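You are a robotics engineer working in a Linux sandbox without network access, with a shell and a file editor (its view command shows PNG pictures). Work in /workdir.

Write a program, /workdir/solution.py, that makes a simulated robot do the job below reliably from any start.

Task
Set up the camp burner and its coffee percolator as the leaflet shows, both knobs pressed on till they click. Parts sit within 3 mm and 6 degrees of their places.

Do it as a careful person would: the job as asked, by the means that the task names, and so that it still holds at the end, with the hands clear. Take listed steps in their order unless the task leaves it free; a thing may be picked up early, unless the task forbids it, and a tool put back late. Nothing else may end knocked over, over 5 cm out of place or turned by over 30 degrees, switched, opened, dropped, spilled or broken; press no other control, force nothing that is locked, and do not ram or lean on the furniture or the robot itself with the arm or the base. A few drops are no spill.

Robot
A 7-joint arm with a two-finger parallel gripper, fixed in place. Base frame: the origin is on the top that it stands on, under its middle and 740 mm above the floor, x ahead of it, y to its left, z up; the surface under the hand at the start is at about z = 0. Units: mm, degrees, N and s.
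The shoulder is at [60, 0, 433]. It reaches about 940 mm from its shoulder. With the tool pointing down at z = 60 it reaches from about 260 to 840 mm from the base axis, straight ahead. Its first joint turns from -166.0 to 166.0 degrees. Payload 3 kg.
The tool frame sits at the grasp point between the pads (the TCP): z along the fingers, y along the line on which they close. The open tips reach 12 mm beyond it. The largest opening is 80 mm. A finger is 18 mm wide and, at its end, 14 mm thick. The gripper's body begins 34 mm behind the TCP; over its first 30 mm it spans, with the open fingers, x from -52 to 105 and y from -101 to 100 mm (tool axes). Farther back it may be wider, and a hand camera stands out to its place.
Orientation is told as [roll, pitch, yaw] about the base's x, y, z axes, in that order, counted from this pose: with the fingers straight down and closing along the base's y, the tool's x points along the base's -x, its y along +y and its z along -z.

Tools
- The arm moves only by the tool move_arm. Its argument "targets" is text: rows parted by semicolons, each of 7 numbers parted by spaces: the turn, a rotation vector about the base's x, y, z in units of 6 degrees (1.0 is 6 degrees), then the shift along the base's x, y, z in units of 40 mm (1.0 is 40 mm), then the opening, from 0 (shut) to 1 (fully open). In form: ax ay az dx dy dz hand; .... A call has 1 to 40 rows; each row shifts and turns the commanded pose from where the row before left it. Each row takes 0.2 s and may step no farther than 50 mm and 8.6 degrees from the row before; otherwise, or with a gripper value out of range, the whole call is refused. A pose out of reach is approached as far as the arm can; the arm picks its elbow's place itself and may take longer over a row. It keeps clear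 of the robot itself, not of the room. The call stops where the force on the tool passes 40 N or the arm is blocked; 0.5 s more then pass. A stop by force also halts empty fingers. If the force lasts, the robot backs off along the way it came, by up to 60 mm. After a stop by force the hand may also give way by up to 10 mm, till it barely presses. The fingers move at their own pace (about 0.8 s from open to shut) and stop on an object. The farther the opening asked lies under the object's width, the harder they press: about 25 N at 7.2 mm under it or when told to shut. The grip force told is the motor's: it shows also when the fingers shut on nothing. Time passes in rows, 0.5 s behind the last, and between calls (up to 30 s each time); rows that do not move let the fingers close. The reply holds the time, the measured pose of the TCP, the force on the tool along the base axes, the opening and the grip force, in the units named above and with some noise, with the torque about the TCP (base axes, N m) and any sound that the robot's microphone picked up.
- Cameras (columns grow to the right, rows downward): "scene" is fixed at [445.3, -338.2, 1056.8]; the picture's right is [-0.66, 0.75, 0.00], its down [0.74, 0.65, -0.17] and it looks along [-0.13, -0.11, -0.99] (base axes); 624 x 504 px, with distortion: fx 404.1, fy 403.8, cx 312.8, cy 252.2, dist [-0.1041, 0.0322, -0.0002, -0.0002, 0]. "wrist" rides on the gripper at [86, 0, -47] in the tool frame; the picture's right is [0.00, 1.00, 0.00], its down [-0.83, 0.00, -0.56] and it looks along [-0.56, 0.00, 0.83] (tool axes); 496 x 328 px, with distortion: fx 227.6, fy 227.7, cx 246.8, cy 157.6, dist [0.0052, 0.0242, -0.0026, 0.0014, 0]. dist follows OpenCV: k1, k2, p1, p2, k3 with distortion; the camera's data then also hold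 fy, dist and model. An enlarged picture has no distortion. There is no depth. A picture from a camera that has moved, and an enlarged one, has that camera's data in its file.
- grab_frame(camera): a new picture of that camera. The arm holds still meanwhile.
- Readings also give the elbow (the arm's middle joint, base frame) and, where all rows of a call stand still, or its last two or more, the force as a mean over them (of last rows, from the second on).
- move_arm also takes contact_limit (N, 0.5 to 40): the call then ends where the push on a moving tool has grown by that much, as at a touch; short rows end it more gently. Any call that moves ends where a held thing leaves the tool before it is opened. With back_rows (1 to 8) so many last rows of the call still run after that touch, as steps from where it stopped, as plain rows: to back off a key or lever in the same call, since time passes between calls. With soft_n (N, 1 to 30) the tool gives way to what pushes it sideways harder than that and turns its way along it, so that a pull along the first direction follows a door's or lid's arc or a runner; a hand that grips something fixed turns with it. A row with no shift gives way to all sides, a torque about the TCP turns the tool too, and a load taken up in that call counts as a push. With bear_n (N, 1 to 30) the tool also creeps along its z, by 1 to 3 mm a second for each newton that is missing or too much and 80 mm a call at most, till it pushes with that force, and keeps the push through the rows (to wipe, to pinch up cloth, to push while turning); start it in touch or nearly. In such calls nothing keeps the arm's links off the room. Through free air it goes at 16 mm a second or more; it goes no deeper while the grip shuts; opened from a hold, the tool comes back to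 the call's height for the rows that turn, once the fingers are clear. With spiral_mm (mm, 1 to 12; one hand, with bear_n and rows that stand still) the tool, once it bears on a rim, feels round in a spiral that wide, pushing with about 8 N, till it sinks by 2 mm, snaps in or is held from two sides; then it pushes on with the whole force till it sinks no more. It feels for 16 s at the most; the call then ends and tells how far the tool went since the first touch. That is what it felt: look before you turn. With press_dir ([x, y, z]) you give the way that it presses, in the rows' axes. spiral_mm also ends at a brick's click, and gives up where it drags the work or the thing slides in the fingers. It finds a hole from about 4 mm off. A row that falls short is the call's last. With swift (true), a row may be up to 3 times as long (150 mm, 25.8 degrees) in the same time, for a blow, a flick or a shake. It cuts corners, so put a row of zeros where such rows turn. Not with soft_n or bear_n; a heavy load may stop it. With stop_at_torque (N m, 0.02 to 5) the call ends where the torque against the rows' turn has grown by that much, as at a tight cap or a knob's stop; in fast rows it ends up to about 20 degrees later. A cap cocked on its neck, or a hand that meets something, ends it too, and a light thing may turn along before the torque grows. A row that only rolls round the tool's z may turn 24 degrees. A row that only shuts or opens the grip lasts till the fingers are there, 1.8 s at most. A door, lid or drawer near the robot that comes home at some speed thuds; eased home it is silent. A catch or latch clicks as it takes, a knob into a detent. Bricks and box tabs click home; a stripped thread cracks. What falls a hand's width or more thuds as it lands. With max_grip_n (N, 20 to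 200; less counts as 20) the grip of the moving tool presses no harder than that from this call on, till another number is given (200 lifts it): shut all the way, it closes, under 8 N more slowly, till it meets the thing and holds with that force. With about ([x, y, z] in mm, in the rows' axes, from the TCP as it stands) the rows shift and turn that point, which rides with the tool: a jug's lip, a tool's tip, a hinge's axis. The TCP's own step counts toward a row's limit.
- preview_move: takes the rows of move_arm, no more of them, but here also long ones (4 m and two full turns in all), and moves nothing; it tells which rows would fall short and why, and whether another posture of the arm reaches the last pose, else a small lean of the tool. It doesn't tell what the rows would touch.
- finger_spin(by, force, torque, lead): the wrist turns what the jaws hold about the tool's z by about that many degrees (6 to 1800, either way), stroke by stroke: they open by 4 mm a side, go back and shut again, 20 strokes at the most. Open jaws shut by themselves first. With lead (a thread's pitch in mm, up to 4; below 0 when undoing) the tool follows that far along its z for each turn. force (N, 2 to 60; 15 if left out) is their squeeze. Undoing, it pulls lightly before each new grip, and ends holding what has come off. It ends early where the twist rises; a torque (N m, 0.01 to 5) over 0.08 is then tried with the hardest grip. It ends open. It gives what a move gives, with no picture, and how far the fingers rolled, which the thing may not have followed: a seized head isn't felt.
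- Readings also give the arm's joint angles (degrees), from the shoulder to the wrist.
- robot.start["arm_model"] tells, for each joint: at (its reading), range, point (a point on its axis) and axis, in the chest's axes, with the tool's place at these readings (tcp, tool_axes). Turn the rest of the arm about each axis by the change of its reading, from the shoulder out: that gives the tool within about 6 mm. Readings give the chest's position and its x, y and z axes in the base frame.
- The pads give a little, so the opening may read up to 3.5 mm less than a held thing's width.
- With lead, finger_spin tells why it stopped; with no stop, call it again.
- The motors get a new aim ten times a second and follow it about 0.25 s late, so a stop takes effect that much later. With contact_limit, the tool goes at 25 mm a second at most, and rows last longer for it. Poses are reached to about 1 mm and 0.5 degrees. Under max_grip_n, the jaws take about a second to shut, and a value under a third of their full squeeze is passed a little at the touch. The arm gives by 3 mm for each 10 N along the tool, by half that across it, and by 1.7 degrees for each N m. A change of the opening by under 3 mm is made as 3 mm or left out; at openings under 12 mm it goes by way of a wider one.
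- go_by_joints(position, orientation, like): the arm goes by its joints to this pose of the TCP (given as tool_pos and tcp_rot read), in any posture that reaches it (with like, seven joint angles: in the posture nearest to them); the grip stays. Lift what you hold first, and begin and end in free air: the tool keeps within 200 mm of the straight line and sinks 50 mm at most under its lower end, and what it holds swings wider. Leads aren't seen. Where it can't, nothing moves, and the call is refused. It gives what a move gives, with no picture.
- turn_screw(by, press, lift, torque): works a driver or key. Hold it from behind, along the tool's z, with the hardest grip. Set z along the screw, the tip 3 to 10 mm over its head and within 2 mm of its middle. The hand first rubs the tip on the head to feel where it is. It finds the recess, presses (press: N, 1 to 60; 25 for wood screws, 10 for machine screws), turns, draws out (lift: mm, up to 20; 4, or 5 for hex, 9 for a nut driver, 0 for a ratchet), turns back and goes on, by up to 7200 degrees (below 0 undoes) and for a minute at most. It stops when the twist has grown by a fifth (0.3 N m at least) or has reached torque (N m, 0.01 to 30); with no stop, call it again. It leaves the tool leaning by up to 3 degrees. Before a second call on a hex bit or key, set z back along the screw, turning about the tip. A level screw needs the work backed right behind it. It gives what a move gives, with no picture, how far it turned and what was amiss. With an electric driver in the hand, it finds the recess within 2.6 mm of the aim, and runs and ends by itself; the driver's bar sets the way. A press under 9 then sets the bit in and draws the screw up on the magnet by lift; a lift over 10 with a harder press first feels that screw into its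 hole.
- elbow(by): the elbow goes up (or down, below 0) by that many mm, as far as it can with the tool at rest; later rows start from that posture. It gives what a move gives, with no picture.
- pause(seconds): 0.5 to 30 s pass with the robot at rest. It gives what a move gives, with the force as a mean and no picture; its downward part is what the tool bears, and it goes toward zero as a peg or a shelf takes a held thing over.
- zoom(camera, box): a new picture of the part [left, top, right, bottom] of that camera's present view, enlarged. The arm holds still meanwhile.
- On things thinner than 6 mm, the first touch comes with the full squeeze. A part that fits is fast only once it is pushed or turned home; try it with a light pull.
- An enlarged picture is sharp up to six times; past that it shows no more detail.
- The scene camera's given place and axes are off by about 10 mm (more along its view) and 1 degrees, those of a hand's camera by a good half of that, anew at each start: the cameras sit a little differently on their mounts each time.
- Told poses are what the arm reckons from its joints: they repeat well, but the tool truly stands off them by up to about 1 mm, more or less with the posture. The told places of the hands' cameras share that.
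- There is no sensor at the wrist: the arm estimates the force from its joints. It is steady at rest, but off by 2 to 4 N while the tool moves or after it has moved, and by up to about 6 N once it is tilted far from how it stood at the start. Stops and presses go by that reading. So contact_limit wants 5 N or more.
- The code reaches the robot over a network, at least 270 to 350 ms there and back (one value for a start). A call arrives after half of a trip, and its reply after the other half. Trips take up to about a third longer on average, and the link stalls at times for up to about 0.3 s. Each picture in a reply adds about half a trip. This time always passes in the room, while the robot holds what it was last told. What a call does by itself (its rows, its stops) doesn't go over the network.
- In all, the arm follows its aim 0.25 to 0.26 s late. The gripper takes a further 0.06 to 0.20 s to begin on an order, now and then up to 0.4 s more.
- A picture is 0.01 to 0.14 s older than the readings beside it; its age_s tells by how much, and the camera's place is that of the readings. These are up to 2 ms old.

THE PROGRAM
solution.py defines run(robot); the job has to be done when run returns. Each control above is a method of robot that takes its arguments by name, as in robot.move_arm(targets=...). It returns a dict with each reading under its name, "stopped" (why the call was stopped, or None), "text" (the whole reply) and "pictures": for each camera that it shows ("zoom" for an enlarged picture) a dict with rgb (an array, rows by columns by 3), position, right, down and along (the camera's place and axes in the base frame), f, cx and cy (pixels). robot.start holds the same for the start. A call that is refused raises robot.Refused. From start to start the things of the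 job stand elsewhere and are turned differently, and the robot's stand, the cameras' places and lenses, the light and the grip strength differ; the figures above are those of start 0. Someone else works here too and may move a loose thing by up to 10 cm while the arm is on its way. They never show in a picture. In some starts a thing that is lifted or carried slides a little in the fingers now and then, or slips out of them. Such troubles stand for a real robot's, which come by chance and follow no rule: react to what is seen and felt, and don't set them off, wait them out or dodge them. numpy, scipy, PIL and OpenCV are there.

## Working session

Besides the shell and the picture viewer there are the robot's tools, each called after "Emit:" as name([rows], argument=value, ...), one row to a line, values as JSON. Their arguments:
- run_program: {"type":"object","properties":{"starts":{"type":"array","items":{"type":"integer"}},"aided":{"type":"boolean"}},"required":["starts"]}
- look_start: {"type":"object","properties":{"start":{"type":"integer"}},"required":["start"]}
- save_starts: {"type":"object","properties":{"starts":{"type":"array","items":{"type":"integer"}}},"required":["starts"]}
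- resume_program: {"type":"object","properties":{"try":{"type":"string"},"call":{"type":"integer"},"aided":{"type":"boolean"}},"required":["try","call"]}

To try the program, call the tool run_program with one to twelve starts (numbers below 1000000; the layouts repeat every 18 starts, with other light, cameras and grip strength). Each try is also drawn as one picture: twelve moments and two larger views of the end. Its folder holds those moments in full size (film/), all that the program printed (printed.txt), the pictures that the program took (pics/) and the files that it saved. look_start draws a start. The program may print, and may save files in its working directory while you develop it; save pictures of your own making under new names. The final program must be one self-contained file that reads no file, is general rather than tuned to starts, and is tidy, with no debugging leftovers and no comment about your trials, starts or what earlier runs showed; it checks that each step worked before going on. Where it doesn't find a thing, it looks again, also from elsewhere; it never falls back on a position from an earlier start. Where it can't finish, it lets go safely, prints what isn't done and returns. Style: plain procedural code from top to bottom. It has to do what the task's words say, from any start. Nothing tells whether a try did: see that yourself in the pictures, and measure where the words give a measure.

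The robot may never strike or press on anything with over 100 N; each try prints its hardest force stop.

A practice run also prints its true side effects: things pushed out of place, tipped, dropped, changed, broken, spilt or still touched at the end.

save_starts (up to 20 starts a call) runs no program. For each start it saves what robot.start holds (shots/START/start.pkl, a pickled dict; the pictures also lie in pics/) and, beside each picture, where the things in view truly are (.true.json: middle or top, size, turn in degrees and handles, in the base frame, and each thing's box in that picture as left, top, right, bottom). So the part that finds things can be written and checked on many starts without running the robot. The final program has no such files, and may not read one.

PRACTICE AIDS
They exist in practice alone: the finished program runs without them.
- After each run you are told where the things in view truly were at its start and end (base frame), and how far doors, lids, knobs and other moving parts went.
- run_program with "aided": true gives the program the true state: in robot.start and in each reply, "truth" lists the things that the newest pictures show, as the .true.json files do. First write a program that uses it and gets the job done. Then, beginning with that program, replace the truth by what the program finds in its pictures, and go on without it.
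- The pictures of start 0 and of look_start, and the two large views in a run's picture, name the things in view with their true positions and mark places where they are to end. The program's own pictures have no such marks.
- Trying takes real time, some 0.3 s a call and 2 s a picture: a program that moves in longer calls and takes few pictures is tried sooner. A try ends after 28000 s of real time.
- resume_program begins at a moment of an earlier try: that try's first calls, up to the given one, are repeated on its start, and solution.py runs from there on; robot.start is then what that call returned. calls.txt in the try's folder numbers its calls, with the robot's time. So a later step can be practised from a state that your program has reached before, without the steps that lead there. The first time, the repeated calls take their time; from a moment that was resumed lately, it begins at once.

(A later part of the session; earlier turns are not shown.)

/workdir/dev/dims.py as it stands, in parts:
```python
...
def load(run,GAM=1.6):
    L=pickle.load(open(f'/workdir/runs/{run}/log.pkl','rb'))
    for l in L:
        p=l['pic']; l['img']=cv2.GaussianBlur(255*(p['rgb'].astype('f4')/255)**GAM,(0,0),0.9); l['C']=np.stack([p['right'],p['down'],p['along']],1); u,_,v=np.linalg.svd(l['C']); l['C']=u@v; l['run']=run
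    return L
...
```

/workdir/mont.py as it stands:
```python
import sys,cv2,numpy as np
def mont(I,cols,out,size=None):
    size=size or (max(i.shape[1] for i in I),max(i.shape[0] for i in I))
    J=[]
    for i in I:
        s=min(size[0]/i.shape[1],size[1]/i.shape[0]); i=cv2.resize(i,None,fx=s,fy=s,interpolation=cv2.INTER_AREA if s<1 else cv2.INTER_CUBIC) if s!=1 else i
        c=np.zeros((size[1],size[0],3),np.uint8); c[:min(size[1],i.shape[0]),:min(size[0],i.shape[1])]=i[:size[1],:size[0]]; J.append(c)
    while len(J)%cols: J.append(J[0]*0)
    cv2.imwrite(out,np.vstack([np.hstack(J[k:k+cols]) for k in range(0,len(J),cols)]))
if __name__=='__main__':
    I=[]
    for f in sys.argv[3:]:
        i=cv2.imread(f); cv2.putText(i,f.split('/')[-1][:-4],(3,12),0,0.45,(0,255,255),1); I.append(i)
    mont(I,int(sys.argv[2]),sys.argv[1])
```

```bash
cd /workdir; cat dev/base0.py dev/kin0.py dev/vis0.py
```

```text
import numpy as np, cv2, pickle
from scipy.spatial.transform import Rotation as Rot
R0=np.diag([-1.,1,-1])
CAMP=np.array([86.,0,-47]); CAMR=np.array([[0,1,0],[-0.8256,0,-0.5642],[-0.5642,0,0.8256]]).T
class S: pass
def rv(v): return Rot.from_rotvec(np.radians(v)).as_matrix()
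def take(r):
    if 'tool_pos' in r:
        S.p=np.array(r['tool_pos']); S.R=Rot.from_euler('xyz',r['tcp_rot'],degrees=True).as_matrix()@R0; S.last=r
    return r
def rows(p,R,g,step=45,astep=8,p0=None,Rs=None):
    p0=S.p if p0 is None else p0; Rs=S.R if Rs is None else Rs
    d=np.array(p)-p0; a=np.degrees(Rot.from_matrix(R@Rs.T).as_rotvec())
    n=int(max(1,np.ceil(np.linalg.norm(d)/step),np.ceil(np.linalg.norm(a)/astep)))
    return ['%.5f %.5f %.5f %.5f %.5f %.5f %.4f'%(*(a/n/6),*(d/n/40),g)]*n
def go(p,R=None,g=None,step=45,astep=8,**kw):
    R=S.R if R is None else R
    if g is not None: S.g=g
    r=take(S.robot.move_arm(targets=';'.join(rows(p,R,S.g,step,astep)),**kw))
    0 and print('go',np.round(p,1),'err',np.round(S.p-p,1),np.round(np.degrees(Rot.from_matrix(R@S.R.T).as_rotvec()),1),r['stopped'],'F',r['ft_force'],'w',r['gripper_width'],r['grasp_force'],'q',r['joint angles'],'t',r['time'])
    return r
def tool(yaw,pitch=0): return rv([0,0,yaw])@rv([0,pitch,0])@R0
def cam_pose(P,dist,yaw,pitch):
    R=tool(yaw,pitch); c=np.array(P)-dist*(R@CAMR[:,2]); return c-R@CAMP,R
def proj(pic,P):
    d=np.array(P)-pic['position']; z=d@pic['along']
    return np.array([pic['cx']+pic['f']*(d@pic['right'])/z,pic['cy']+pic['f']*(d@pic['down'])/z]),z
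def zoom_at(P,rad,name):
    W=S.robot.start['pictures']['wrist']; C=S.R@CAMR
    pic=dict(position=S.p+S.R@CAMP,right=C[:,0],down=C[:,1],along=C[:,2],f=W['f'],cx=W['cx'],cy=W['cy'])
    uv,z=proj(pic,P); h=max(rad*W['f']/z,27.4); w=h*496/328
    r=S.robot.zoom(camera='wrist',box=[int(max(0,uv[0]-w)),int(max(0,uv[1]-h)),int(min(496,uv[0]+w)),int(min(328,uv[1]+h))])
    z=r['pictures']['zoom']; S.log.append(dict(name=name,pic=z,p=S.p,R=S.R,truth=r.get('truth')))
    return z
def init(robot):
    S.robot=robot; S.g=1; S.log=[]; take(robot.start)
def dump(): pickle.dump(S.log,open('log.pkl','wb'))
def skew(a): return np.array([[0,-a[2],a[1]],[a[2],0,-a[0]],[-a[1],a[0],0.]])
def arm_init(start):
    m=start['arm_model']; S.q0=np.radians(m['at']); S.lim=np.radians(m['range']); c=np.array(start['chest position'])
    S.jp=np.array(m['point'])+c; S.ja=np.array(m['axis']); S.ja/=np.linalg.norm(S.ja,axis=1)[:,None]; S.tcp0=np.array(m['tcp'])+c; S.TR0=np.array(m['tool_axes']).T
def fk(q):
    n=len(q); R=np.tile(np.eye(3),(n,1,1)); t=np.zeros((n,3)); P=[];A=[]
    for j in range(7):
        P.append(R@S.jp[j]+t); A.append(R@S.ja[j]); K=skew(S.ja[j]); a=(q[:,j]-S.q0[j])[:,None,None]
        R=R@(np.eye(3)+np.sin(a)*K+(1-np.cos(a))*(K@K)); t=P[-1]-R@S.jp[j]
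    return R@S.tcp0+t,R@S.TR0,np.stack(P,1),np.stack(A,1)
def ik(p,R,margin=4):
    p=np.atleast_2d(p); R=R.reshape(-1,3,3); n=len(p)
    az=np.arctan2(p[:,1],p[:,0]-S.jp[0,0]); yaw=np.arctan2(-R[:,0,1],R[:,1,1])
    q7=(az-yaw-S.lim[6].mean()+np.pi)%(2*np.pi)-np.pi+S.lim[6].mean()
    q=np.zeros((n,7)); q[:,0]=az; q[:,1]=0.5; q[:,3]=2.1; q[:,5]=0.55; q[:,6]=q7
    lo=S.lim[:,0]+np.radians(margin); hi=S.lim[:,1]-np.radians(margin); lo[3]=np.radians(38)
    q=np.clip(q,lo,hi); Wt=np.array([1,1,.15,1,.6,1,1.])
    for it in range(40):
        tp,tR,P,A=fk(q); e=np.hstack([(p-tp)/300,Rot.from_matrix(R@tR.transpose(0,2,1)).as_rotvec()])
        J=np.concatenate([np.cross(A,tp[:,None]-P)/300,A],2).transpose(0,2,1)*Wt
        dq=(J.transpose(0,2,1)@np.linalg.solve(J@J.transpose(0,2,1)+1e-3*np.eye(6),e[:,:,None]))[:,:,0]*Wt
        q=np.clip(q+dq/np.maximum(1,np.abs(dq).max(1)/0.3)[:,None],lo,hi)
    return q,np.linalg.norm(e,axis=1)*300
def jump(p,R):
    q,e=ik(np.array(p,float),R)
    try:
        t0=S.last['time']
        r=take(S.robot.go_by_joints(position=[float(x) for x in p],orientation=[float(x) for x in Rot.from_matrix(R@R0.T).as_euler('xyz',degrees=True)],like=[float(x) for x in np.degrees(q[0])]))
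        0 and print('jump',np.round(p),'ikerr %.1f'%e[0],np.round(np.degrees(q[0])),'got',r['joint angles'],np.round(S.p-p,1),r['stopped'],'dt %.1f'%(r['time']-t0))
        return True
    except S.robot.Refused as x:
        0 and print('refused',np.round(p),'ikerr %.1f'%e[0],np.round(np.degrees(q[0])),x); return False
import numpy as np, cv2
from scipy.spatial.transform import Rotation as Rot
def rv(v): return Rot.from_rotvec(np.radians(v)).as_matrix()
GRID=4.0
def raster(polygon):
    polygon=np.array(polygon,float); low=polygon.min(0)-1
    size=np.ceil((polygon.max(0)+1-low)*GRID).astype(int)
    mask=np.zeros(size[::-1],np.uint8)
    cv2.fillPoly(mask,[np.round((polygon-low)*GRID*16).astype(np.int32)],1,shift=4)
    return low,cv2.erode(mask,np.ones((3,3),np.uint8))>0
def covered(shape,a,b):
    low,mask=shape
    i=np.clip((a-low[0])*GRID+0.5,0,mask.shape[1]-1).astype(np.int32); j=np.clip((b-low[1])*GRID+0.5,0,mask.shape[0]-1).astype(np.int32)
    return mask[j,i]
def turned(profile,creases=None,at=(0,0,0),sides=None,hides=True):
    profile=np.array(profile,float)
    if creases is None: creases=[i for i,p in enumerate(profile) if p[0]>0]
    if sides is None: sides=range(len(profile)-1)
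    closed=np.vstack([profile,[[0,profile[-1,1]],[0,profile[0,1]]]]) if profile[0,0]>0 and profile[-1,0]>0 and 0 else profile.copy()
    closed[closed[:,0]==0,0]=-1
    return dict(kind='turned',profile=profile,creases=creases,sides=sides,at=np.array(at,float),axes=np.eye(3),shape=raster(closed),hides=hides)
def slab(polygon,half,at=(0,0,0),axes=np.eye(3),edges=True,hides=True):
    return dict(kind='slab',polygon=np.array(polygon,float),half=half,at=np.array(at,float),axes=np.array(axes),shape=raster(polygon),edges=edges,hides=hides)
def lines(segments,at=(0,0,0),axes=np.eye(3)):
    return dict(kind='lines',segments=np.array(segments,float),at=np.array(at,float),axes=np.array(axes),hides=False)
def loop(points): return [(points[i-1],points[i]) for i in range(len(points))]
def along(a,b,step):
    n=int(np.linalg.norm(b-a)/step+0.63); t=(np.arange(n)[:,None]+0.5)/max(n,1)
    return a+t*(b-a),np.tile((b-a)/max(np.linalg.norm(b-a),1e-9),(n,1))
def outline(model,eye,step):
    XS,TS,ID=[],[],[]
    for k,s in enumerate(model):
        e=(eye-s['at'])@s['axes']; out=[]; segs=[]
        if s['kind']=='turned':
            P=s['profile']
            for i in s['creases']:
                n=max(12,int(2*np.pi*P[i,0]/step+0.63)); a=np.arange(n)*2*np.pi/n; c,d=np.cos(a),np.sin(a)
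                out.append((np.stack([P[i,0]*c,P[i,0]*d,np.full(n,P[i,1])],1),np.stack([-d,c,0*c],1)))
            for i in s['sides']:
                (r0,z0),(r1,z1)=P[i],P[i+1]
                if abs(z1-z0)<1e-6: continue
                c=(r0+(r1-r0)*(e[2]-z0)/(z1-z0))/max(np.hypot(e[0],e[1]),1e-9)
                if abs(c)<1:
                    for a in np.arctan2(e[1],e[0])+np.arccos(c)*np.array([1,-1]):
                        segs.append(np.array([[r0*np.cos(a),r0*np.sin(a),z0],[r1*np.cos(a),r1*np.sin(a),z1]]))
        elif s['kind']=='slab' and s['edges']:
            A=np.insert(s['polygon'],1,s['half'],1); B=np.insert(s['polygon'],1,-s['half'],1)
            segs=loop(A)+loop(B)+list(zip(A,B))
        elif s['kind']=='lines': segs=s['segments']
        out+=[along(a,b,step) for a,b in segs]
        for j,(X,T) in enumerate(out): XS.append(X@s['axes'].T+s['at']); TS.append(T@s['axes'].T); ID.append(np.full(len(X),k*100+j))
    return np.vstack(XS),np.vstack(TS),np.concatenate(ID)
STEPS=np.concatenate([np.arange(0.3,6,0.45),np.arange(6,40,1.0),np.arange(40,140,2.0)]).astype('f4')
def hidden(model,X,eye):
    d=eye-X; d/=np.linalg.norm(d,axis=1)[:,None]; hit=np.zeros(len(X),bool)
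    for s in model:
        if not s['hides']: continue
        o=((X-s['at'])@s['axes']).astype('f4'); u=(d@s['axes']).astype('f4')
        x,y,z=[o[:,i,None]+u[:,i,None]*STEPS for i in range(3)]
        hit|=(covered(s['shape'],np.hypot(x,y),z) if s['kind']=='turned' else covered(s['shape'],x,z)&(np.abs(y)<s['half']-0.2)).any(1)
    return hit
def project(view,X):
    c=(X-view['eye'])@view['axes']; return c[...,:2]/c[...,2:]*view['f']+view['c'],c[...,2]
def edge_search(img,uv,n,reach):
    k=int(np.ceil(reach))+2; s=np.arange(-k,k+1,dtype='f4'); t=np.stack([-n[:,1],n[:,0]],1); prof=0
    for o in (-1.5,0,1.5):
        m=(uv[:,None]+n[:,None]*s[:,None]+t[:,None]*o).astype('f4'); prof=prof+cv2.remap(img,m[...,0],m[...,1],cv2.INTER_LINEAR,borderMode=cv2.BORDER_REPLICATE)/3
    g=np.linalg.norm(prof[:,2:]-prof[:,:-2],axis=2)/2
    mid=g[:,1:-1]; peak=(mid>=g[:,:-2])&(mid>g[:,2:])&(mid>1.5)
    merit=peak*np.minimum(mid,12)*np.exp(-0.5*(s[2:-2]/(0.6*reach))**2)
    j=merit.argmax(1); i=np.arange(len(j)); a,b,c=g[i,j],g[i,j+1],g[i,j+2]
    off=s[2:-2][j]+0.5*(a-c)/np.minimum(a-2*b+c,-1e-6)
    ok=merit[i,j]>0
    return np.where(ok,off,0),np.where(ok,np.minimum(b/8,1),0)
def edge_maps(img,blur):
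    gx=cv2.Sobel(img,cv2.CV_32F,1,0,scale=1/8); gy=cv2.Sobel(img,cv2.CV_32F,0,1,scale=1/8)
    xx,xy,yy=(gx*gx).sum(2),(gx*gy).sum(2),(gy*gy).sum(2); maps=[]
    for a in np.arange(12)*np.pi/12:
        c,s=np.float32(np.cos(a)),np.float32(np.sin(a)); across=np.sqrt(np.abs(c*c*xx+2*c*s*xy+s*s*yy)); alongside=np.sqrt(np.abs(s*s*xx-2*c*s*xy+c*c*yy))
        e=np.maximum(across-2*alongside-0.5,0); maps.append(cv2.GaussianBlur(e/(e+4),(0,0),blur))
    return np.array(maps)
def image_edges(v,X,T):
    uv,z=project(v,X); t=project(v,X+0.05*T)[0]-uv; t/=np.maximum(np.linalg.norm(t,axis=1),1e-9)[:,None]
    return uv,np.stack([-t[:,1],t[:,0]],1),z
def best_shift(maps,uv,n,reach):
    h,w=maps.shape[1:]; P=np.pad(maps,((0,0),(2*reach,2*reach),(2*reach,2*reach)))
    o=np.round(np.arctan2(n[:,1],n[:,0])*12/np.pi).astype(int)%12; tot=np.zeros((2*reach+1,)*2,'f4')
    for (u,v),k in zip(np.round(uv).astype(int),o):
        if -reach<=u<w+reach and -reach<=v<h+reach: tot+=P[k,v+reach:v+3*reach+1,u+reach:u+3*reach+1]
    j,i=np.unravel_index(tot.argmax(),tot.shape); return np.array([i-reach,j-reach]),tot.max()/len(uv)
```

```bash
cd /workdir; cat dev/dims.py; cat tmp/t3.py; cat dev/exp4.py
```

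```text
import sys,pickle; sys.path[:0]=['/workdir','/workdir/dev']
from vis0 import *
from mont import mont
from scipy.optimize import least_squares
def rect(a,b,z): return loop(np.array([[-a,-b,z],[a,-b,z],[a,b,z],[-a,b,z]]))
def burner(d):
    m=[turned([(0,0),(72,0),(72,d['h1']),(d['rt'],d['ht']),(0,d['ht'])],creases=[1,3],sides=[1]),
       turned([(d['ro'],d['ht']),(d['ro'],d['hr']),(d['rc'],d['hr']),(d['ri'],d['hr']-d['ch']),(d['ri'],d['ht'])],creases=[0,1,2,3]),
       turned([(0,d['vb']),(d['vr'],d['vb']),(d['vr'],d['vc']),(d['sr'],d['vc']),(d['sr'],d['st']),(0,d['st'])],at=(0,-d['vy'],0),creases=[1,2,3,4])]
    for a in (90,210,330):
        A=rv([0,0,a]); at=A@[d['sx'],0,0]
        m+=[slab([(-d['sa'],d['ht']),(d['sa'],d['ht']),(d['sa'],d['hs']),(-d['sa'],d['hs'])],d['sb'],at,A),lines(rect(d['ia']+d['c2'],d['ib']+d['c2'],d['hs']),at,A)]
    m.append(slab([(-16,0),(16,0),(16,d['vb']),(-16,d['vb'])],20,(0,-88,0),edges=False))
    return m
MODELS={'camp burner':(burner,dict(h1=22.,rt=64.,ht=34.,ro=13.,hr=48.,rc=10.5,ri=9.,ch=1.5,vb=22.,vr=7.,vc=24.,sr=3.,st=34.,vy=90.,sx=50.,sa=11.5,sb=6.,hs=48.,ia=7.5,ib=2.5,c2=1.5))}
def load(run,GAM=1.6):
    L=pickle.load(open(f'/workdir/runs/{run}/log.pkl','rb'))
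    for l in L:
        p=l['pic']; l['img']=cv2.GaussianBlur(255*(p['rgb'].astype('f4')/255)**GAM,(0,0),0.9); l['C']=np.stack([p['right'],p['down'],p['along']],1); u,_,v=np.linalg.svd(l['C']); l['C']=u@v; l['run']=run
    return L
def view(l,dl):
    p=l['pic']; return dict(eye=p['position']+l['C']@dl[:3],axes=l['C']@rv(dl[3:6]),f=p['f']*(1+dl[6]/100),c=np.array([p['cx'],p['cy']]),img=l['img'])
def draw(v,model,R,t,step=1.0,sc=2):
    e=(v['eye']-t)@R; X,T,I=outline(model,e,step); ok=~hidden(model,X,e); uv,_=project(v,X[ok]@R.T+t)
    im=cv2.resize((255*np.clip(v['img']/255,0,1)**(1/1.6)).astype('u1')[:,:,::-1],None,fx=sc,fy=sc,interpolation=cv2.INTER_CUBIC)
    for a in uv: cv2.circle(im,tuple(np.round((a*sc+(sc-1)/2)*16).astype(int).clip(-99999,99999)),14,(0,255,0),-1,cv2.LINE_AA,4)
    return im
def joint(L,build,D,free,poses,deltas,fitdelta,reaches=(2.0,1.5,1.0,0.7,0.5,0.4,0.35),shift=10,pfree=(1,1,0,0,0,1),slack=0.25,zoomR=None):
    runs=sorted(poses); D=dict(D); sl=np.zeros((len(L),3)); m=build(D)
    def V(i,dl=None,s=None):
        v=view(L[i],deltas[L[i]['run']] if dl is None else dl); v['eye']=v['eye']+(sl[i] if s is None else s); return v
    steps=[]
    for i,l in enumerate(L):
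        v=V(i); R,t=poses[l['run']]; e=(v['eye']-t)@R; z=np.linalg.norm(e); steps.append(max(0.8,5*z/v['f'])); X,T,_=outline(m,e,steps[i]); ok=~hidden(m,X,e)
        if shift:
            uv,n,zz=image_edges(v,X[ok]@R.T+t,T[ok]@R.T); d,sc=best_shift(edge_maps(v['img'],0.5*v['f']/z),uv,n,int(shift*v['f']/z)); sl[i]=-v['axes'][:,:2]@d*np.median(zz)/v['f']
    for it,reach in enumerate(reaches):
        m=build(D); ms=[build({**D,k:D[k]+1e-4}) for k in free]; nP=len(free)+13*len(runs)+3*len(L); H=np.zeros((nP,nP)); g=np.zeros(nP); st={}
        for i,l in enumerate(L):
            v=V(i); R,t=poses[l['run']]; e=(v['eye']-t)@R; X,T,ID=outline(m,e,steps[i]); W=X@R.T+t; uv,n,z=image_edges(v,W,T@R.T); h,w=v['img'].shape[:2]
            ok=~hidden(m,X,e)&(uv.min(1)>4)&(uv[:,0]<w-4)&(uv[:,1]<h-4); mm=np.median(z)/v['f']
            X,W,uv,n,ID=X[ok],W[ok],uv[ok],n[ok],ID[ok]; rp=max(1.5,reach/mm); off,wt=edge_search(v['img'],uv,n,rp); wt=wt/(1+(off/(rp/3))**2)
            for k in set(ID): st.setdefault(k//100*100+k%100,[]).extend(zip((off*mm)[ID==k],wt[ID==k]))
            J=np.zeros((len(X),nP)); dd=lambda v2,W2,eps: ((project(v2,W2)[0]-uv)*n).sum(1)/eps
            for a,m2 in enumerate(ms):
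                X2=outline(m2,e,steps[i])[0]
                if len(X2)==len(ok): J[:,a]=dd(v,X2[ok]@R.T+t,1e-4)
            b=len(free)+13*runs.index(l['run'])
            for a in range(6):
                u=np.eye(6)[a]*1e-3; J[:,b+a]=dd(v,X@(rv(u[3:])@R).T+t+u[:3],1e-3)*pfree[a]
            for a in range(7): J[:,b+6+a]=dd(V(i,deltas[l['run']]+np.eye(7)[a]*1e-3),W,1e-3)*(fitdelta>(a==6))
            b=len(free)+13*len(runs)+3*i
            for a in range(3): J[:,b+a]=dd(V(i,None,sl[i]+np.eye(3)[a]*1e-3),W,1e-3)
            wt=wt/(rp*0.7)**2*0.3; H+=J.T@(J*wt[:,None]); g+=J.T@(off*wt); H[b:b+3,b:b+3]+=np.eye(3)/slack**2; g[b:b+3]-=sl[i]/slack**2
        H+=np.eye(nP)*np.where(np.arange(nP)<len(free),0.5,0.01); x=np.linalg.solve(H,g)
        for a,k in enumerate(free): D[k]+=x[a]
        for r,run in enumerate(runs):
            y=x[len(free)+13*r:][:13]; poses[run]=(rv(y[3:6])@poses[run][0],poses[run][1]+y[:3]); deltas[run]=deltas[run]+y[6:]
        sl+=x[len(free)+13*len(runs):].reshape(-1,3)
    print({k:round(float(D[k]),2) for k in D}); print('slack rms',sl.std(0).round(2),'max',np.abs(sl).max().round(2))
    print('edge quality',{int(k):round(float(np.mean([w for o,w in s])),2) for k,s in sorted(st.items()) if k%100<12 and k<400 and len(s)>20})
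    return D,[V(i) for i in range(len(L))]
import sys; sys.path.insert(0,'/workdir/dev')
from dims import *
np.set_printoptions(suppress=True,precision=2)
ALL=[l for r in ('008_start9','008_start12','010_start9','010_start12') for l in load(r)]
deltas=pickle.load(open('/workdir/tmp/deltas7.pkl','rb'))
deltas['010_start9']=deltas['008_start9']; deltas['010_start12']=deltas['008_start12']
M={
'burner head':(lambda d:[turned([(0,0),(9,0),(9,d['a']),(d['r'],d['a']),(d['r'],d['h']),(d['rc'],d['h']),(d['ri'],d['hc']),(d['ri'],d['f']),(0,d['f'])],creases=[3,4,5,6,7],sides=[3])],dict(a=16,r=24,h=26,rc=18,ri=16.3,hc=24.5,f=20)),
'burner cap':(lambda d:[turned([(0,0),(16,0),(16,d['a']),(d['r'],d['a']),(d['r'],d['b']),(d['rt'],d['h']),(0,d['h'])],creases=[3,4],sides=[3])],dict(a=6,r=25,b=14,rt=22,h=16)),
'gas knob':(lambda d:[turned([(0,0),(d['r0'],0),(d['r'],d['b']),(d['rt'],d['h']),(0,d['h'])])],dict(r0=14,r=14,b=14,rt=12,h=16)),
'lid knob':(lambda d:[turned([(0,0),(d['r0'],0),(d['r'],d['b']),(d['r1'],d['b1']),(d['rt'],d['h']),(0,d['h'])],creases=[1,2,3,4])],dict(r0=16,r=17.8,b=14,r1=15,b1=22,rt=8,h=26)),
'pump stem':(lambda d:[turned([(0,0),(d['R'],0),(d['R'],d['t']),(d['r'],d['c']),(d['r'],d['a']),(d['rc'],d['a']),(d['rc'],d['b']),(d['r'],d['b']),(d['r'],d['h']-1),(d['rt'],d['h']),(0,d['h'])],creases=[1,2,3,5,6,9],sides=[2,3,5,7])],dict(R=25,t=2,r=3.5,c=10,a=66,b=70,rc=8,h=120,rt=2.5)),
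'coffee basket':(lambda d:[turned([(d['hr'],0),(d['R'],0),(d['R'],d['h']),(d['Ri'],d['h']),(d['Ri'],d['f']),(d['t'],d['f']),(d['t'],d['ht']),(d['tc'],d['ht']),(d['hr'],d['ht']-d['c'])],creases=[1,2,3,4,5,6,7,8],sides=[1,5])],dict(hr=4,R=35,h=38,Ri=32.5,f=2,t=6.5,ht=36,tc=5.3,c=1.3)),
'spreader plate':(lambda d:[turned([(d['hr'],0),(d['R'],0),(d['R'],d['f']),(d['t'],d['f']),(d['t'],d['ht']),(d['tc'],d['ht']),(d['hr'],d['ht']-d['c'])],creases=[2,3,4,5,6],sides=[3])],dict(hr=4,R=35,f=1.5,t=8,ht=12,tc=5.3,c=1.3)),
'pot lid':(lambda d:[turned([(d['hr'],0),(41,0),(41,d['a']),(d['R'],d['a']),(d['R'],d['f']),(d['t'],d['f2']),(d['t'],d['hc2']),(d['tc'],d['ht']),(d['hr'],d['ht'])],creases=[3,4,5,6,7,8],sides=[5])],dict(hr=10,R=45,a=6,f=8,f2=10,t=12,hc2=21,ht=22,tc=11)),
'coffee pot':(lambda d:[turned([(0,0),(d['R0'],0),(d['R'],d['h']),(d['Rc'],d['h']),(d['Ri'],d['h']-d['c']),(d['Rf'],d['f']),(d['w2'],d['f']),(d['w2'],d['wh']),(d['w1'],d['wh']),(d['w0'],d['f']),(0,d['f'])],creases=[1,2,3,4,7,8,9],sides=[1])],dict(R0=48,R=45,h=120,Rc=43.3,Ri=42,c=1.5,Rf=45,f=4,w2=30,w1=28,w0=26,wh=8)),
'pot support':(lambda d:[slab([(-8,0),(8,0),(8,d['a']),(8,d['h']),(d['x1'],d['h']),(d['x2'],d['s']),(d['x3'],d['s']),(d['x3'],d['s2']),(-8,d['a2'])],d['t'])],dict(a=20,h=54,x1=4,x2=-1,s=46,x3=-23,s2=41,a2=32,t=2)),
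}
I=[]
for name in sys.argv[1:]:
    build,D=M[name]; L=[l for l in ALL if l['name']==name]
    if not L: continue
    run=L[-1]['run']; L=[l for l in L if l['run']==run]; T=L[0]['T']
    R=rv([0,0,T['yaw']]); t=np.array(L[0]['P'],float); t[2]=T['foot_top_z'][0]
    if name=='pot support': t+=R@[7.5,0,0]
    poses={run:(R,t)}; print(name,run,len(L),t)
    D,V=joint(L,build,{k:float(v) for k,v in D.items()},list(D),poses,deltas,0,reaches=(2.5,2,2,1.5,1.5,1,1,1,.7,.7,.7,.5,.5,.5,.4,.4),shift=3,slack=.3,pfree=(1,1,0,0,0,name=='pot support'))
    print(poses[run][1])
    for i in (0,1,len(L)-1): I.append(draw(V[i],build(D),*poses[run],step=1.3)[:,140:-140])
mont(I,6,'/workdir/tmp/a.png',(330,300))
def run(robot):
    init(robot); arm_init(robot.start)
    T={}
    for t in robot.start['truth']: T[t['name']]=t
    go(S.p+[0,0,80]); B=np.array(T['camp burner']['centre']); az=np.degrees(np.arctan2(B[1],B[0]-60)); A=rv([0,0,T['camp burner']['yaw']]); park=B+A@[0,-200,350]; jump(park,tool(az))
    for t in robot.grab_frame(camera='scene')['truth']+robot.grab_frame(camera='wrist')['truth']: T[t['name']]=t
    def cen(n,off=0):
        t=T[n]; a=np.radians(t['yaw']); return np.array(t['centre'])+(np.array([-np.sin(a),np.cos(a),0])*18 if n=='camp burner' else np.array([np.cos(a),np.sin(a),0])*-9 if n=='coffee pot' else 0)
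    B=cen('camp burner'); by=T['camp burner']['yaw']
    J=np.array([60,0,0.]); near=lambda n: n in T and np.linalg.norm(cen(n)-J)<560
    lf=B+rv([0,0,by])@[0,300,0]
    todo=[('camp burner',B+[0,0,15],85,230)]
    for n,rad,dist in [('burner cap',32,220),('gas knob',24,220),('spreader plate',42,220)]:
        if near(n): todo.append((n,cen(n),rad,dist))
    for n,P,rad,dist in todo:
        az=np.degrees(np.arctan2(P[1],P[0]-60)); got=0
        for rel,pitch in [(0,34),(0,0),(90,0),(180,0),(180,-25),(90,-25),(-90,-25),(-90,0),(0,-25),(180,34),(135,-25)]:
            p,R=cam_pose(P,dist*(1.25 if pitch<0 else 1),az+rel,pitch)
            pts=np.array([[0,0,12],[0,100,-34],[0,-100,-34],[105,0,-50],[0,0,-200]])@R.T+p
            if pts[:,2].min()<140 or ((pts-B)@rv([0,0,by])[:,1]).max()>200: continue
            q,e=ik(p,R)
            if e[0]>.5 or got>=(6 if rad>30 else 4): continue
            if jump(p,R):
                robot.pause(seconds=0.5); z=zoom_at(P,rad,n); S.log[-1]['T']=T[n]; S.log[-1]['P']=P; got+=1
    for g,box in ((1,[85,215,175,275]),(1,[315,215,405,275]),(0.2,[185,215,305,295])):
        go(S.p,g=g); go(S.p); S.log.append(dict(name='fingers',pic=robot.zoom(camera='wrist',box=box)['pictures']['zoom'],p=S.p,R=S.R,w=S.last['gripper_width']))
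    jump(park,tool(az))
    dump(); T.update({t['name']:t for t in robot.grab_frame(camera='scene')['truth']})
    sc=robot.start['pictures']['scene']; L=T['percolator leaflet']; uv,z=proj(sc,np.array(L['centre'])+rv([0,0,L['yaw']])@[150,-65,-90])
    S.log.append(dict(name='panel',pic=robot.zoom(camera='scene',box=[int(uv[0]-45),int(uv[1]-36),int(uv[0]+45),int(uv[1]+36)])['pictures']['zoom'],T=L))
    sc=robot.start['pictures']['scene']; uv,z=proj(sc,T['percolator leaflet']['centre']) if 'percolator leaflet' in T else (None,0)
    for l in S.log: l.pop('truth',None)
    dump()
```

```bash
cd /workdir; head -c 9000 tmp/sum.txt; echo; python3 - <<'E'
import json,glob
print(glob.glob('shots/0/*')+glob.glob('shots/0/pics/*'))
for f in glob.glob('shots/0/pics/*scene*.true.json'):
    d=json.load(open(f))
    for t in (d if isinstance(d,list) else d.get('things',d)):
        print(t)
E
```

```text
===== 0 [-104.7, -425.4, 272.1] [0.0, 0.0, -0.1] [ 445.3 -338.2 1056.8] [-0.1285 -0.1143 -0.9851] [-0.6646  0.7472  0.    ] 404.1 (504, 624, 3) (328, 496, 3) 227.6
   burner cap [216.0, -722.0, 16.0] [50.0, 50.0, 16.0] yaw 163.0 tilt 0 [8.0, 24.0] r=754 
   burner head [93.0, -807.0, 21.0] [48.0, 48.0, 26.0] yaw 120.0 tilt 0 [8.0, 34.0] r=812 
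   camp burner [177.0, -487.0, 24.0] [144.0, 180.0, 48.0] yaw 84.0 tilt 0 [0.0, 48.0] r=518 
   coffee basket [165.0, -156.0, 27.0] [70.0, 70.0, 38.0] yaw 90.0 tilt 0 [8.0, 46.0] r=227 
   coffee pot [100.0, -293.0, 68.0] [146.0, 96.0, 120.0] yaw 120.0 tilt 0 [8.0, 128.0] r=310 
   coffee pot board [170.0, -248.0, 4.0] [260.0, 270.0, 8.0] yaw 90.0 tilt 0 [0.0, 8.0] r=301 
   gas knob [115.0, -623.0, 16.0] [28.0, 28.0, 16.0] yaw -137.0 tilt 0 [8.0, 24.0] r=634 
   lid knob [23.0, -785.0, 18.0] [36.0, 36.0, 26.0] yaw -96.0 tilt 20 [-1.0, 38.0] r=785 
   percolator leaflet [-132.0, -503.0, 133.0] [420.0, 193.0, 265.0] yaw 88.0 tilt 0 [0.0, 265.0] r=520 
   pot lid [245.0, -308.0, 19.0] [90.0, 90.0, 22.0] yaw 90.0 tilt 0 [8.0, 30.0] r=394 
   pot support [168.0, -651.0, 35.0] [31.0, 4.0, 54.0] yaw 90.0 tilt 0 [8.0, 62.0] r=672 
   pot support [218.0, -651.0, 35.0] [31.0, 4.0, 54.0] yaw 90.0 tilt 0 [8.0, 62.0] r=687 
   pot support [268.0, -651.0, 35.0] [31.0, 4.0, 54.0] yaw 90.0 tilt 0 [8.0, 62.0] r=704 
   pump stem [35.0, -670.0, 68.0] [50.0, 50.0, 120.0] yaw 177.0 tilt 0 [8.0, 128.0] r=671 
   spreader plate [298.0, -130.0, 14.0] [70.0, 70.0, 12.0] yaw 91.0 tilt 0 [8.0, 20.0] r=325 
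===== 1 [484.6, 21.3, 295.2] [0.0, 0.0, 0.1] [ 835.   114.2 1016.5] [-0.271  -0.0144 -0.9625] [-0.053   0.9986  0.    ] 418.2 (504, 624, 3) (328, 496, 3) 227.6
   burner board [325.0, 33.0, 12.0] [230.0, 270.0, 23.0] yaw 45.0 tilt 0 [0.0, 23.0] r=327 
   burner cap [177.0, 63.0, 16.0] [50.0, 50.0, 16.0] yaw 60.0 tilt 0 [8.0, 24.0] r=188 
   burner head [484.0, -18.0, 13.0] [48.0, 48.0, 26.0] yaw -148.0 tilt 0 [0.0, 26.0] r=484 
   camp burner [506.0, 157.0, 24.0] [144.0, 180.0, 48.0] yaw 41.0 tilt 0 [0.0, 48.0] r=530 
   coffee basket [715.0, 416.0, 27.0] [70.0, 70.0, 38.0] yaw 38.0 tilt 0 [8.0, 46.0] r=827 
   coffee pot [461.0, 356.0, 66.0] [146.0, 96.0, 120.0] yaw 46.0 tilt 7 [-3.0, 136.0] r=582 
   pot lid [664.0, 234.0, 19.0] [90.0, 90.0, 22.0] yaw 111.0 tilt 0 [8.0, 30.0] r=704 
   pot support [366.0, 74.0, 35.0] [31.0, 4.0, 54.0] yaw 45.0 tilt 0 [8.0, 62.0] r=373 
   pot support [401.0, 39.0, 35.0] [31.0, 4.0, 54.0] yaw 45.0 tilt 0 [8.0, 62.0] r=403 
   pot support [437.0, 3.0, 35.0] [31.0, 4.0, 54.0] yaw 45.0 tilt 0 [8.0, 62.0] r=437 
   pump stem [320.0, 163.0, 68.0] [50.0, 50.0, 120.0] yaw 155.0 tilt 0 [8.0, 128.0] r=359 
   spreader plate [798.0, 362.0, 14.0] [70.0, 70.0, 12.0] yaw 114.0 tilt 0 [8.0, 20.0] r=876 
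   yellow cloth [203.0, -185.0, 19.0] None yaw None tilt None None r=275 {'corners': [[214.0, -101.0, 8.0], [144.0, -153.0, 29.0], [203.0, -290.0, 1.0], [298.0, -195.0, 13.0]], 'top_z': 53.0, 'own_corners': [[200.0, -194.0, 1.0], [259.0, -119.0, 6.0], [245.0, -112.0, 23.0], [203.0, -290.0, 1.0]], 'lies_open': 0.29}
===== 2 [535.6, -45.4, 268.0] [0.0, 0.0, -0.1] [ 330.2 -489.2 1011.5] [ 0.1689  0.1532 -0.9737] [ 0.672  -0.7405  0.    ] 457.7 (504, 624, 3) (328, 496, 3) 227.6
   burner board [222.0, -222.0, 12.0] [230.0, 270.0, 23.0] yaw 0.0 tilt 0 [0.0, 23.0] r=314 
   burner cap [209.0, -366.0, 13.0] [50.0, 50.0, 16.0] yaw -39.0 tilt 21 [-7.0, 33.0] r=421 
   burner head [200.0, -123.0, 21.0] [48.0, 48.0, 26.0] yaw 91.0 tilt 0 [8.0, 34.0] r=235 
   camp burner [459.0, -204.0, 24.0] [144.0, 180.0, 48.0] yaw 4.0 tilt 0 [0.0, 48.0] r=502 
   coffee basket [790.0, -223.0, 27.0] [70.0, 70.0, 38.0] yaw 3.0 tilt 0 [8.0, 46.0] r=821 
   coffee pot [650.0, -164.0, 68.0] [146.0, 96.0, 120.0] yaw 33.0 tilt 0 [8.0, 128.0] r=670 
   coffee pot board [699.0, -232.0, 4.0] [260.0, 270.0, 8.0] yaw 3.0 tilt 0 [0.0, 8.0] r=736 
   gas knob [146.0, -147.0, 16.0] [28.0, 28.0, 16.0] yaw -107.0 tilt 0 [8.0, 24.0] r=207 
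   lid knob [277.0, -73.0, 18.0] [36.0, 36.0, 26.0] yaw 22.0 tilt 17 [-2.0, 37.0] r=286 
   percolator leaflet [396.0, 88.0, 133.0] [420.0, 193.0, 265.0] yaw -1.0 tilt 0 [0.0, 265.0] r=406 
   pot lid [620.0, -345.0, 19.0] [90.0, 90.0, 22.0] yaw -40.0 tilt 0 [8.0, 30.0] r=710 
   pot support [280.0, -321.0, 35.0] [31.0, 4.0, 54.0] yaw 0.0 tilt 0 [8.0, 62.0] r=426 
   pot support [280.0, -271.0, 35.0] [31.0, 4.0, 54.0] yaw 0.0 tilt 0 [8.0, 62.0] r=390 
   pot support [280.0, -221.0, 35.0] [31.0, 4.0, 54.0] yaw 0.0 tilt 0 [8.0, 62.0] r=357 
   pump stem [287.0, -136.0, 68.0] [50.0, 50.0, 120.0] yaw 0.0 tilt 0 [8.0, 128.0] r=318 
   spreader plate [800.0, -310.0, 14.0] [70.0, 70.0, 12.0] yaw -175.0 tilt 0 [8.0, 20.0] r=858 
===== 3 [32.6, -429.9, 269.1] [0.0, 0.0, 0.0] [ 507.8 -439.7  998.7] [-0.3    -0.0201 -0.9537] [-0.067   0.9978  0.    ] 497.7 (504, 624, 3) (328, 496, 3) 227.6
   burner board [178.0, -703.0, 12.0] [230.0, 270.0, 23.0] yaw 90.0 tilt 0 [0.0, 23.0] r=725 
   burner cap [139.0, -809.0, 16.0] [50.0, 50.0, 16.0] yaw 72.0 tilt 0 [8.0, 24.0] r=821 
   burner head [269.0, -722.0, 23.0] [48.0, 48.0, 26.0] yaw 90.0 tilt 0 [10.0, 36.0] r=770 
   camp burner [142.0, -489.0, 24.0] [144.0, 180.0, 48.0] yaw 95.0 tilt 0 [0.0, 48.0] r=509 
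   coffee basket [187.0, -163.0, 27.0] [70.0, 70.0, 38.0] yaw 88.0 tilt 0 [8.0, 46.0] r=248 
   coffee pot [116.0, -297.0, 68.0] [146.0, 96.0, 120.0] yaw 118.0 tilt 0 [8.0, 128.0] r=319 
   coffee pot board [188.0, -255.0, 4.0] [260.0, 270.0, 8.0] yaw 88.0 tilt 0 [0.0, 8.0] r=317 
   gas knob [228.0, -806.0, 16.0] [28.0, 28.0, 16.0] yaw 59.0 tilt 0 [8.0, 24.0] r=838 
   lid knob [73.0, -701.0, 21.0] [36.0, 36.0, 26.0] yaw 134.0 tilt 0 [8.0, 34.0] r=705 
   percolator leaflet [-139.0, -576.0, 133.0] [420.0, 193.0, 265.0] yaw 80.0 tilt 0 [0.0, 265.0] r=593 
   pot lid [292.0, -329.0, 19.0] [90.0, 90.0, 22.0] yaw 124.0 tilt 0 [8.0, 30.0] r=440 
   pot support [178.0, -645.0, 35.0] [31.0, 4.0, 54.0] yaw 90.0 tilt 0 [8.0, 62.0] r=669 
   pot support [228.0, -645.0, 35.0] [31.0, 4.0, 54.0] yaw 90.0 tilt 0 [8.0, 62.0] r=684 
   pot support [278.0, -645.0, 35.0] [31.0, 4.0, 54.0] yaw 90.0 tilt 0 [8.0, 62.0] r=702 
   pump stem [93.0, -638.0, 68.0] [50.0, 50.0, 120.0] yaw 90.0 tilt 0 [8.0, 128.0] r=645 
   spreader plate [283.0, -199.0, 14.0] [70.0, 70.0, 12.0] yaw 88.0 tilt 0 [8.0, 20.0] r=346 
===== 4 [479.3, -118.6, 265.3] [0.0, -0.1, -0.1] [ 668.7  159.1 1364.6] [-0.149  -0.234  -0.9608] [-0.8434  0.5372  0.    ] 601.1 (504, 624, 3) (328, 496, 3) 227.6
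   burner board [632.0, -385.0, 12.0] [230.0, 270.0, 23.0] yaw 130.0 tilt 0 [0.0, 23.0] r=740 
   burner cap [725.0, -388.0, 16.0] [50.0, 50.0, 16.0] yaw 148.0 tilt 0 [8.0, 24.0] r=822 
   burner head [681.0, -468.0, 21.0] [48.0, 48.0, 26.0] yaw 89.0 tilt 0 [8.0, 34.0] r=826 
   camp burner [455.0, -215.0, 24.0] [144.0, 180.0, 48.0] yaw 131.0 tilt 0 [0.0, 48.0] r=503 
   coffee basket [227.0, 6.0, 27.0] [70.0, 70.0, 38.0] yaw 135.0 tilt 0 [8.0, 46.0] r=227 
   coffee pot [278.0, -137.0, 68.0] [146.0, 96.0, 120.0] yaw 165.0 tilt 0 [8.0, 128.0] r=310 
   coffee pot board [296.0, -55.0, 4.0] [260.0, 270.0, 8.0] yaw 135.0 tilt 0 [0.0, 8.0] r=301 
   gas knob [737.0, -307.0, 16.0] [28.0, 28.0, 16.0] yaw 30.0 tilt 0 [8.0, 24.0] r=798 
   lid knob [582.0, -515.0, 21.0] [36.0, 36.0, 26.0] yaw -9.0 tilt 0 [8.0, 34.0] r=777 
   percolator leaflet [184.0, -394.0, 133.0] [420.0, 193.0, 265.0] yaw 122.0 tilt 0 [0.0, 265.0] r=435 
   pot lid [391.0, -45.0, 19.0] [90.0, 90.0, 22.0] yaw 135.0 tilt 0 [8.0, 30.0] r=394 
   pot support [595.0, -341.0, 35.0] [31.0, 4.0, 54.0] yaw 130.0 tilt 0 [8.0, 62.0] r=686 
   pot support [633.0, -309.0, 35.0] [31.0, 4.0, 54.0] yaw 130.0 tilt 0 [8.0, 62.0] r=704 
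   pot support [671.0, -277.0, 35.0] [31.0, 4.0, 54.0] yaw 130.0 tilt 0 [8.0, 62.0] r=726 
   pump stem [462.0, -426.0, 64.0] [50.0, 50.0, 120.0] yaw 49.0 tilt 17 [-1.0, 130.0] r=628 
   spreader plate [260.0, 138.0, 10.0] [70.0, 70.0, 12.0] yaw -155.0 tilt 7 [-1.0, 21.0] r=294 
===== 5 [446.0, -191.0, 325.3] [-0.1, 0.0, 0.1] [ 481.4 -494.6 1109.3] [-0.1696  0.0655 -0.9833] [0.3604 0.9328 0.    ] 512.1 (504, 624, 3) (328, 496, 3) 227.6
   burner cap [76.0, -818.0, 13.0] [50.0, 50.0, 16.0] yaw 15.0 tilt 21 [-5.0, 31.0] r=822 
   burner head [353.0, -752.0, 21.0] [48.0, 48.0, 26.0] yaw 133.0 tilt 0 [8.0, 34.0] r=831 
   camp burner [214.0, -485.0, 24.0] [144.0, 180.0, 48.0] yaw 84.0 tilt 0 [0.0, 48.0] r=530 
   coffee basket [281.0, -84.0, 23.0] [70.0, 70.0, 38.0] yaw -65.0 tilt 7 [-1.0, 48.0] r=293 
   coffee pot [136.0, -338.0, 68.0] [146.0, 96.0, 120.0] yaw -179.0 tilt 0 [8.0, 128.0] r=364 
   coffee pot board [220.0, -248.0, 4.0] [260.0, 270.0, 8.0] yaw 90.0 tilt 0 [0.0, 8.0] r=332 
   gas knob [282.0, -600.0, 16.0] [28.0, 28.0, 16.0] yaw 98.0 tilt 0 [8.0, 24.0] r=663 
   lid knob [164.0, -661.0, 21.0] [36.0, 36.0, 26.0] yaw 32.0 tilt 0 [8.0, 34.0] r=681 
   pot lid [338.0, -316.0, 19.0] [90.0, 90.0, 22.0] yaw 173.0 tilt 0 [8.0, 30.0] r=463 
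['shots/0/start.pkl', 'shots/0/pics', 'shots/0/pics/000_wrist.true.json', 'shots/0/pics/000_scene.png', 'shots/0/pics/000_wrist.json', 'shots/0/pics/000_scene.json', 'shots/0/pics/000_scene.true.json', 'shots/0/pics/000_wrist.png']
{'name': 'camp burner', 'centre': [177.0, -487.0, 24.0], 'size': [144.0, 180.0, 48.0], 'yaw': 84.0, 'tilt': 0, 'foot_top_z': [0.0, 48.0], 'box': [315, 172, 375, 230]}
{'name': 'burner head', 'centre': [93.0, -807.0, 21.0], 'size': [48.0, 48.0, 26.0], 'yaw': 120.0, 'tilt': 0, 'foot_top_z': [8.0, 34.0], 'box': [268, 97, 285, 115]}
{'name': 'burner cap', 'centre': [216.0, -722.0, 16.0], 'size': [50.0, 50.0, 16.0], 'yaw': 163.0, 'tilt': 0, 'foot_top_z': [8.0, 24.0], 'box': [260, 148, 279, 166]}
{'name': 'pot support', 'centre': [268.0, -651.0, 35.0], 'size': [31.0, 4.0, 54.0], 'yaw': 90.0, 'tilt': 0, 'foot_top_z': [8.0, 62.0], 'box': [269, 179, 280, 191]}
{'name': 'pot support', 'centre': [218.0, -651.0, 35.0], 'size': [31.0, 4.0, 54.0], 'yaw': 90.0, 'tilt': 0, 'foot_top_z': [8.0, 62.0], 'box': [282, 166, 293, 178]}
{'name': 'pot support', 'centre': [168.0, -651.0, 35.0], 'size': [31.0, 4.0, 54.0], 'yaw': 90.0, 'tilt': 0, 'foot_top_z': [8.0, 62.0], 'box': [295, 152, 305, 165]}
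{'name': 'coffee pot', 'centre': [100.0, -293.0, 68.0], 'size': [146.0, 96.0, 120.0], 'yaw': 120.0, 'tilt': 0, 'foot_top_z': [8.0, 128.0], 'box': [395, 199, 455, 245]}
{'name': 'pump stem', 'centre': [35.0, -670.0, 68.0], 'size': [50.0, 50.0, 120.0], 'yaw': 177.0, 'tilt': 0, 'foot_top_z': [8.0, 128.0], 'box': [318, 102, 336, 133]}
{'name': 'coffee basket', 'centre': [165.0, -156.0, 27.0], 'size': [70.0, 70.0, 38.0], 'yaw': 90.0, 'tilt': 0, 'foot_top_z': [8.0, 46.0], 'box': [428, 266, 459, 294]}
{'name': 'spreader plate', 'centre': [298.0, -130.0, 14.0], 'size': [70.0, 70.0, 12.0], 'yaw': 91.0, 'tilt': 0, 'foot_top_z': [8.0, 20.0], 'box': [403, 312, 430, 339]}
{'name': 'pot lid', 'centre': [245.0, -308.0, 19.0], 'size': [90.0, 90.0, 22.0], 'yaw': 90.0, 'tilt': 0, 'foot_top_z': [8.0, 30.0], 'box': [361, 248, 395, 282]}
{'name': 'gas knob', 'centre': [115.0, -623.0, 16.0], 'size': [28.0, 28.0, 16.0], 'yaw': -137.0, 'tilt': 0, 'foot_top_z': [8.0, 24.0], 'box': [315, 148, 326, 159]}
{'name': 'lid knob', 'centre': [23.0, -785.0, 18.0], 'size': [36.0, 36.0, 26.0], 'yaw': -96.0, 'tilt': 20, 'foot_top_z': [-1.0, 38.0], 'box': [292, 89, 305, 104]}
{'name': 'percolator leaflet', 'centre': [-132.0, -503.0, 133.0], 'size': [420.0, 193.0, 265.0], 'yaw': 88.0, 'tilt': 0, 'foot_top_z': [0.0, 265.0], 'box': [332, -4, 520, 195]}
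{'name': 'coffee pot board', 'centre': [170.0, -248.0, 4.0], 'size': [260.0, 270.0, 8.0], 'yaw': 90.0, 'tilt': 0, 'foot_top_z': [0.0, 8.0], 'box': [343, 191, 481, 328]}
```

View /workdir/start0/pics/000_scene.png

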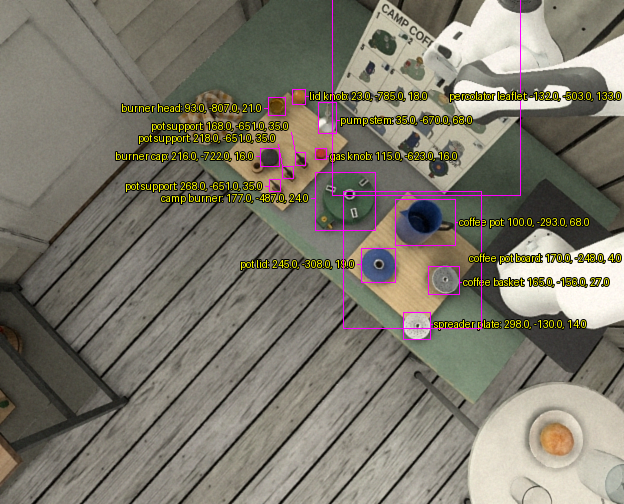

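```bash
cd /workdir; cat mont.py; python3 - <<'E'
import json,cv2,numpy as np,pickle
from mont import mont
I=[]
for s in range(18):
    st=pickle.load(open(f'shots/{s}/start.pkl','rb')); im=st['pictures']['scene']['rgb'][:,:,::-1]
    d=json.load(open(f'shots/{s}/pics/000_scene.true.json')); d=d if isinstance(d,list) else d['things']
    b=[t for t in d if t['name']=='camp burner']
    c=np.array(b[0]['box']).reshape(2,2).mean(0) if b else np.array([312,252])
    M=np.array([[1,0,160-c[0]],[0,1,160-c[1]]],float)
    I.append(cv2.warpAffine(im,M,(320,320)))
mont(I,6,'tmp/a.png',(320,320))
E
```

```text
import sys,cv2,numpy as np
def mont(I,cols,out,size=None):
    size=size or (max(i.shape[1] for i in I),max(i.shape[0] for i in I))
    J=[]
    for i in I:
        s=min(size[0]/i.shape[1],size[1]/i.shape[0]); i=cv2.resize(i,None,fx=s,fy=s,interpolation=cv2.INTER_AREA if s<1 else cv2.INTER_CUBIC) if s!=1 else i
        c=np.zeros((size[1],size[0],3),np.uint8); c[:min(size[1],i.shape[0]),:min(size[0],i.shape[1])]=i[:size[1],:size[0]]; J.append(c)
    while len(J)%cols: J.append(J[0]*0)
    cv2.imwrite(out,np.vstack([np.hstack(J[k:k+cols]) for k in range(0,len(J),cols)]))
if __name__=='__main__':
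    I=[]
    for f in sys.argv[3:]:
        i=cv2.imread(f); cv2.putText(i,f.split('/')[-1][:-4],(3,12),0,0.45,(0,255,255),1); I.append(i)
    mont(I,int(sys.argv[2]),sys.argv[1])
```

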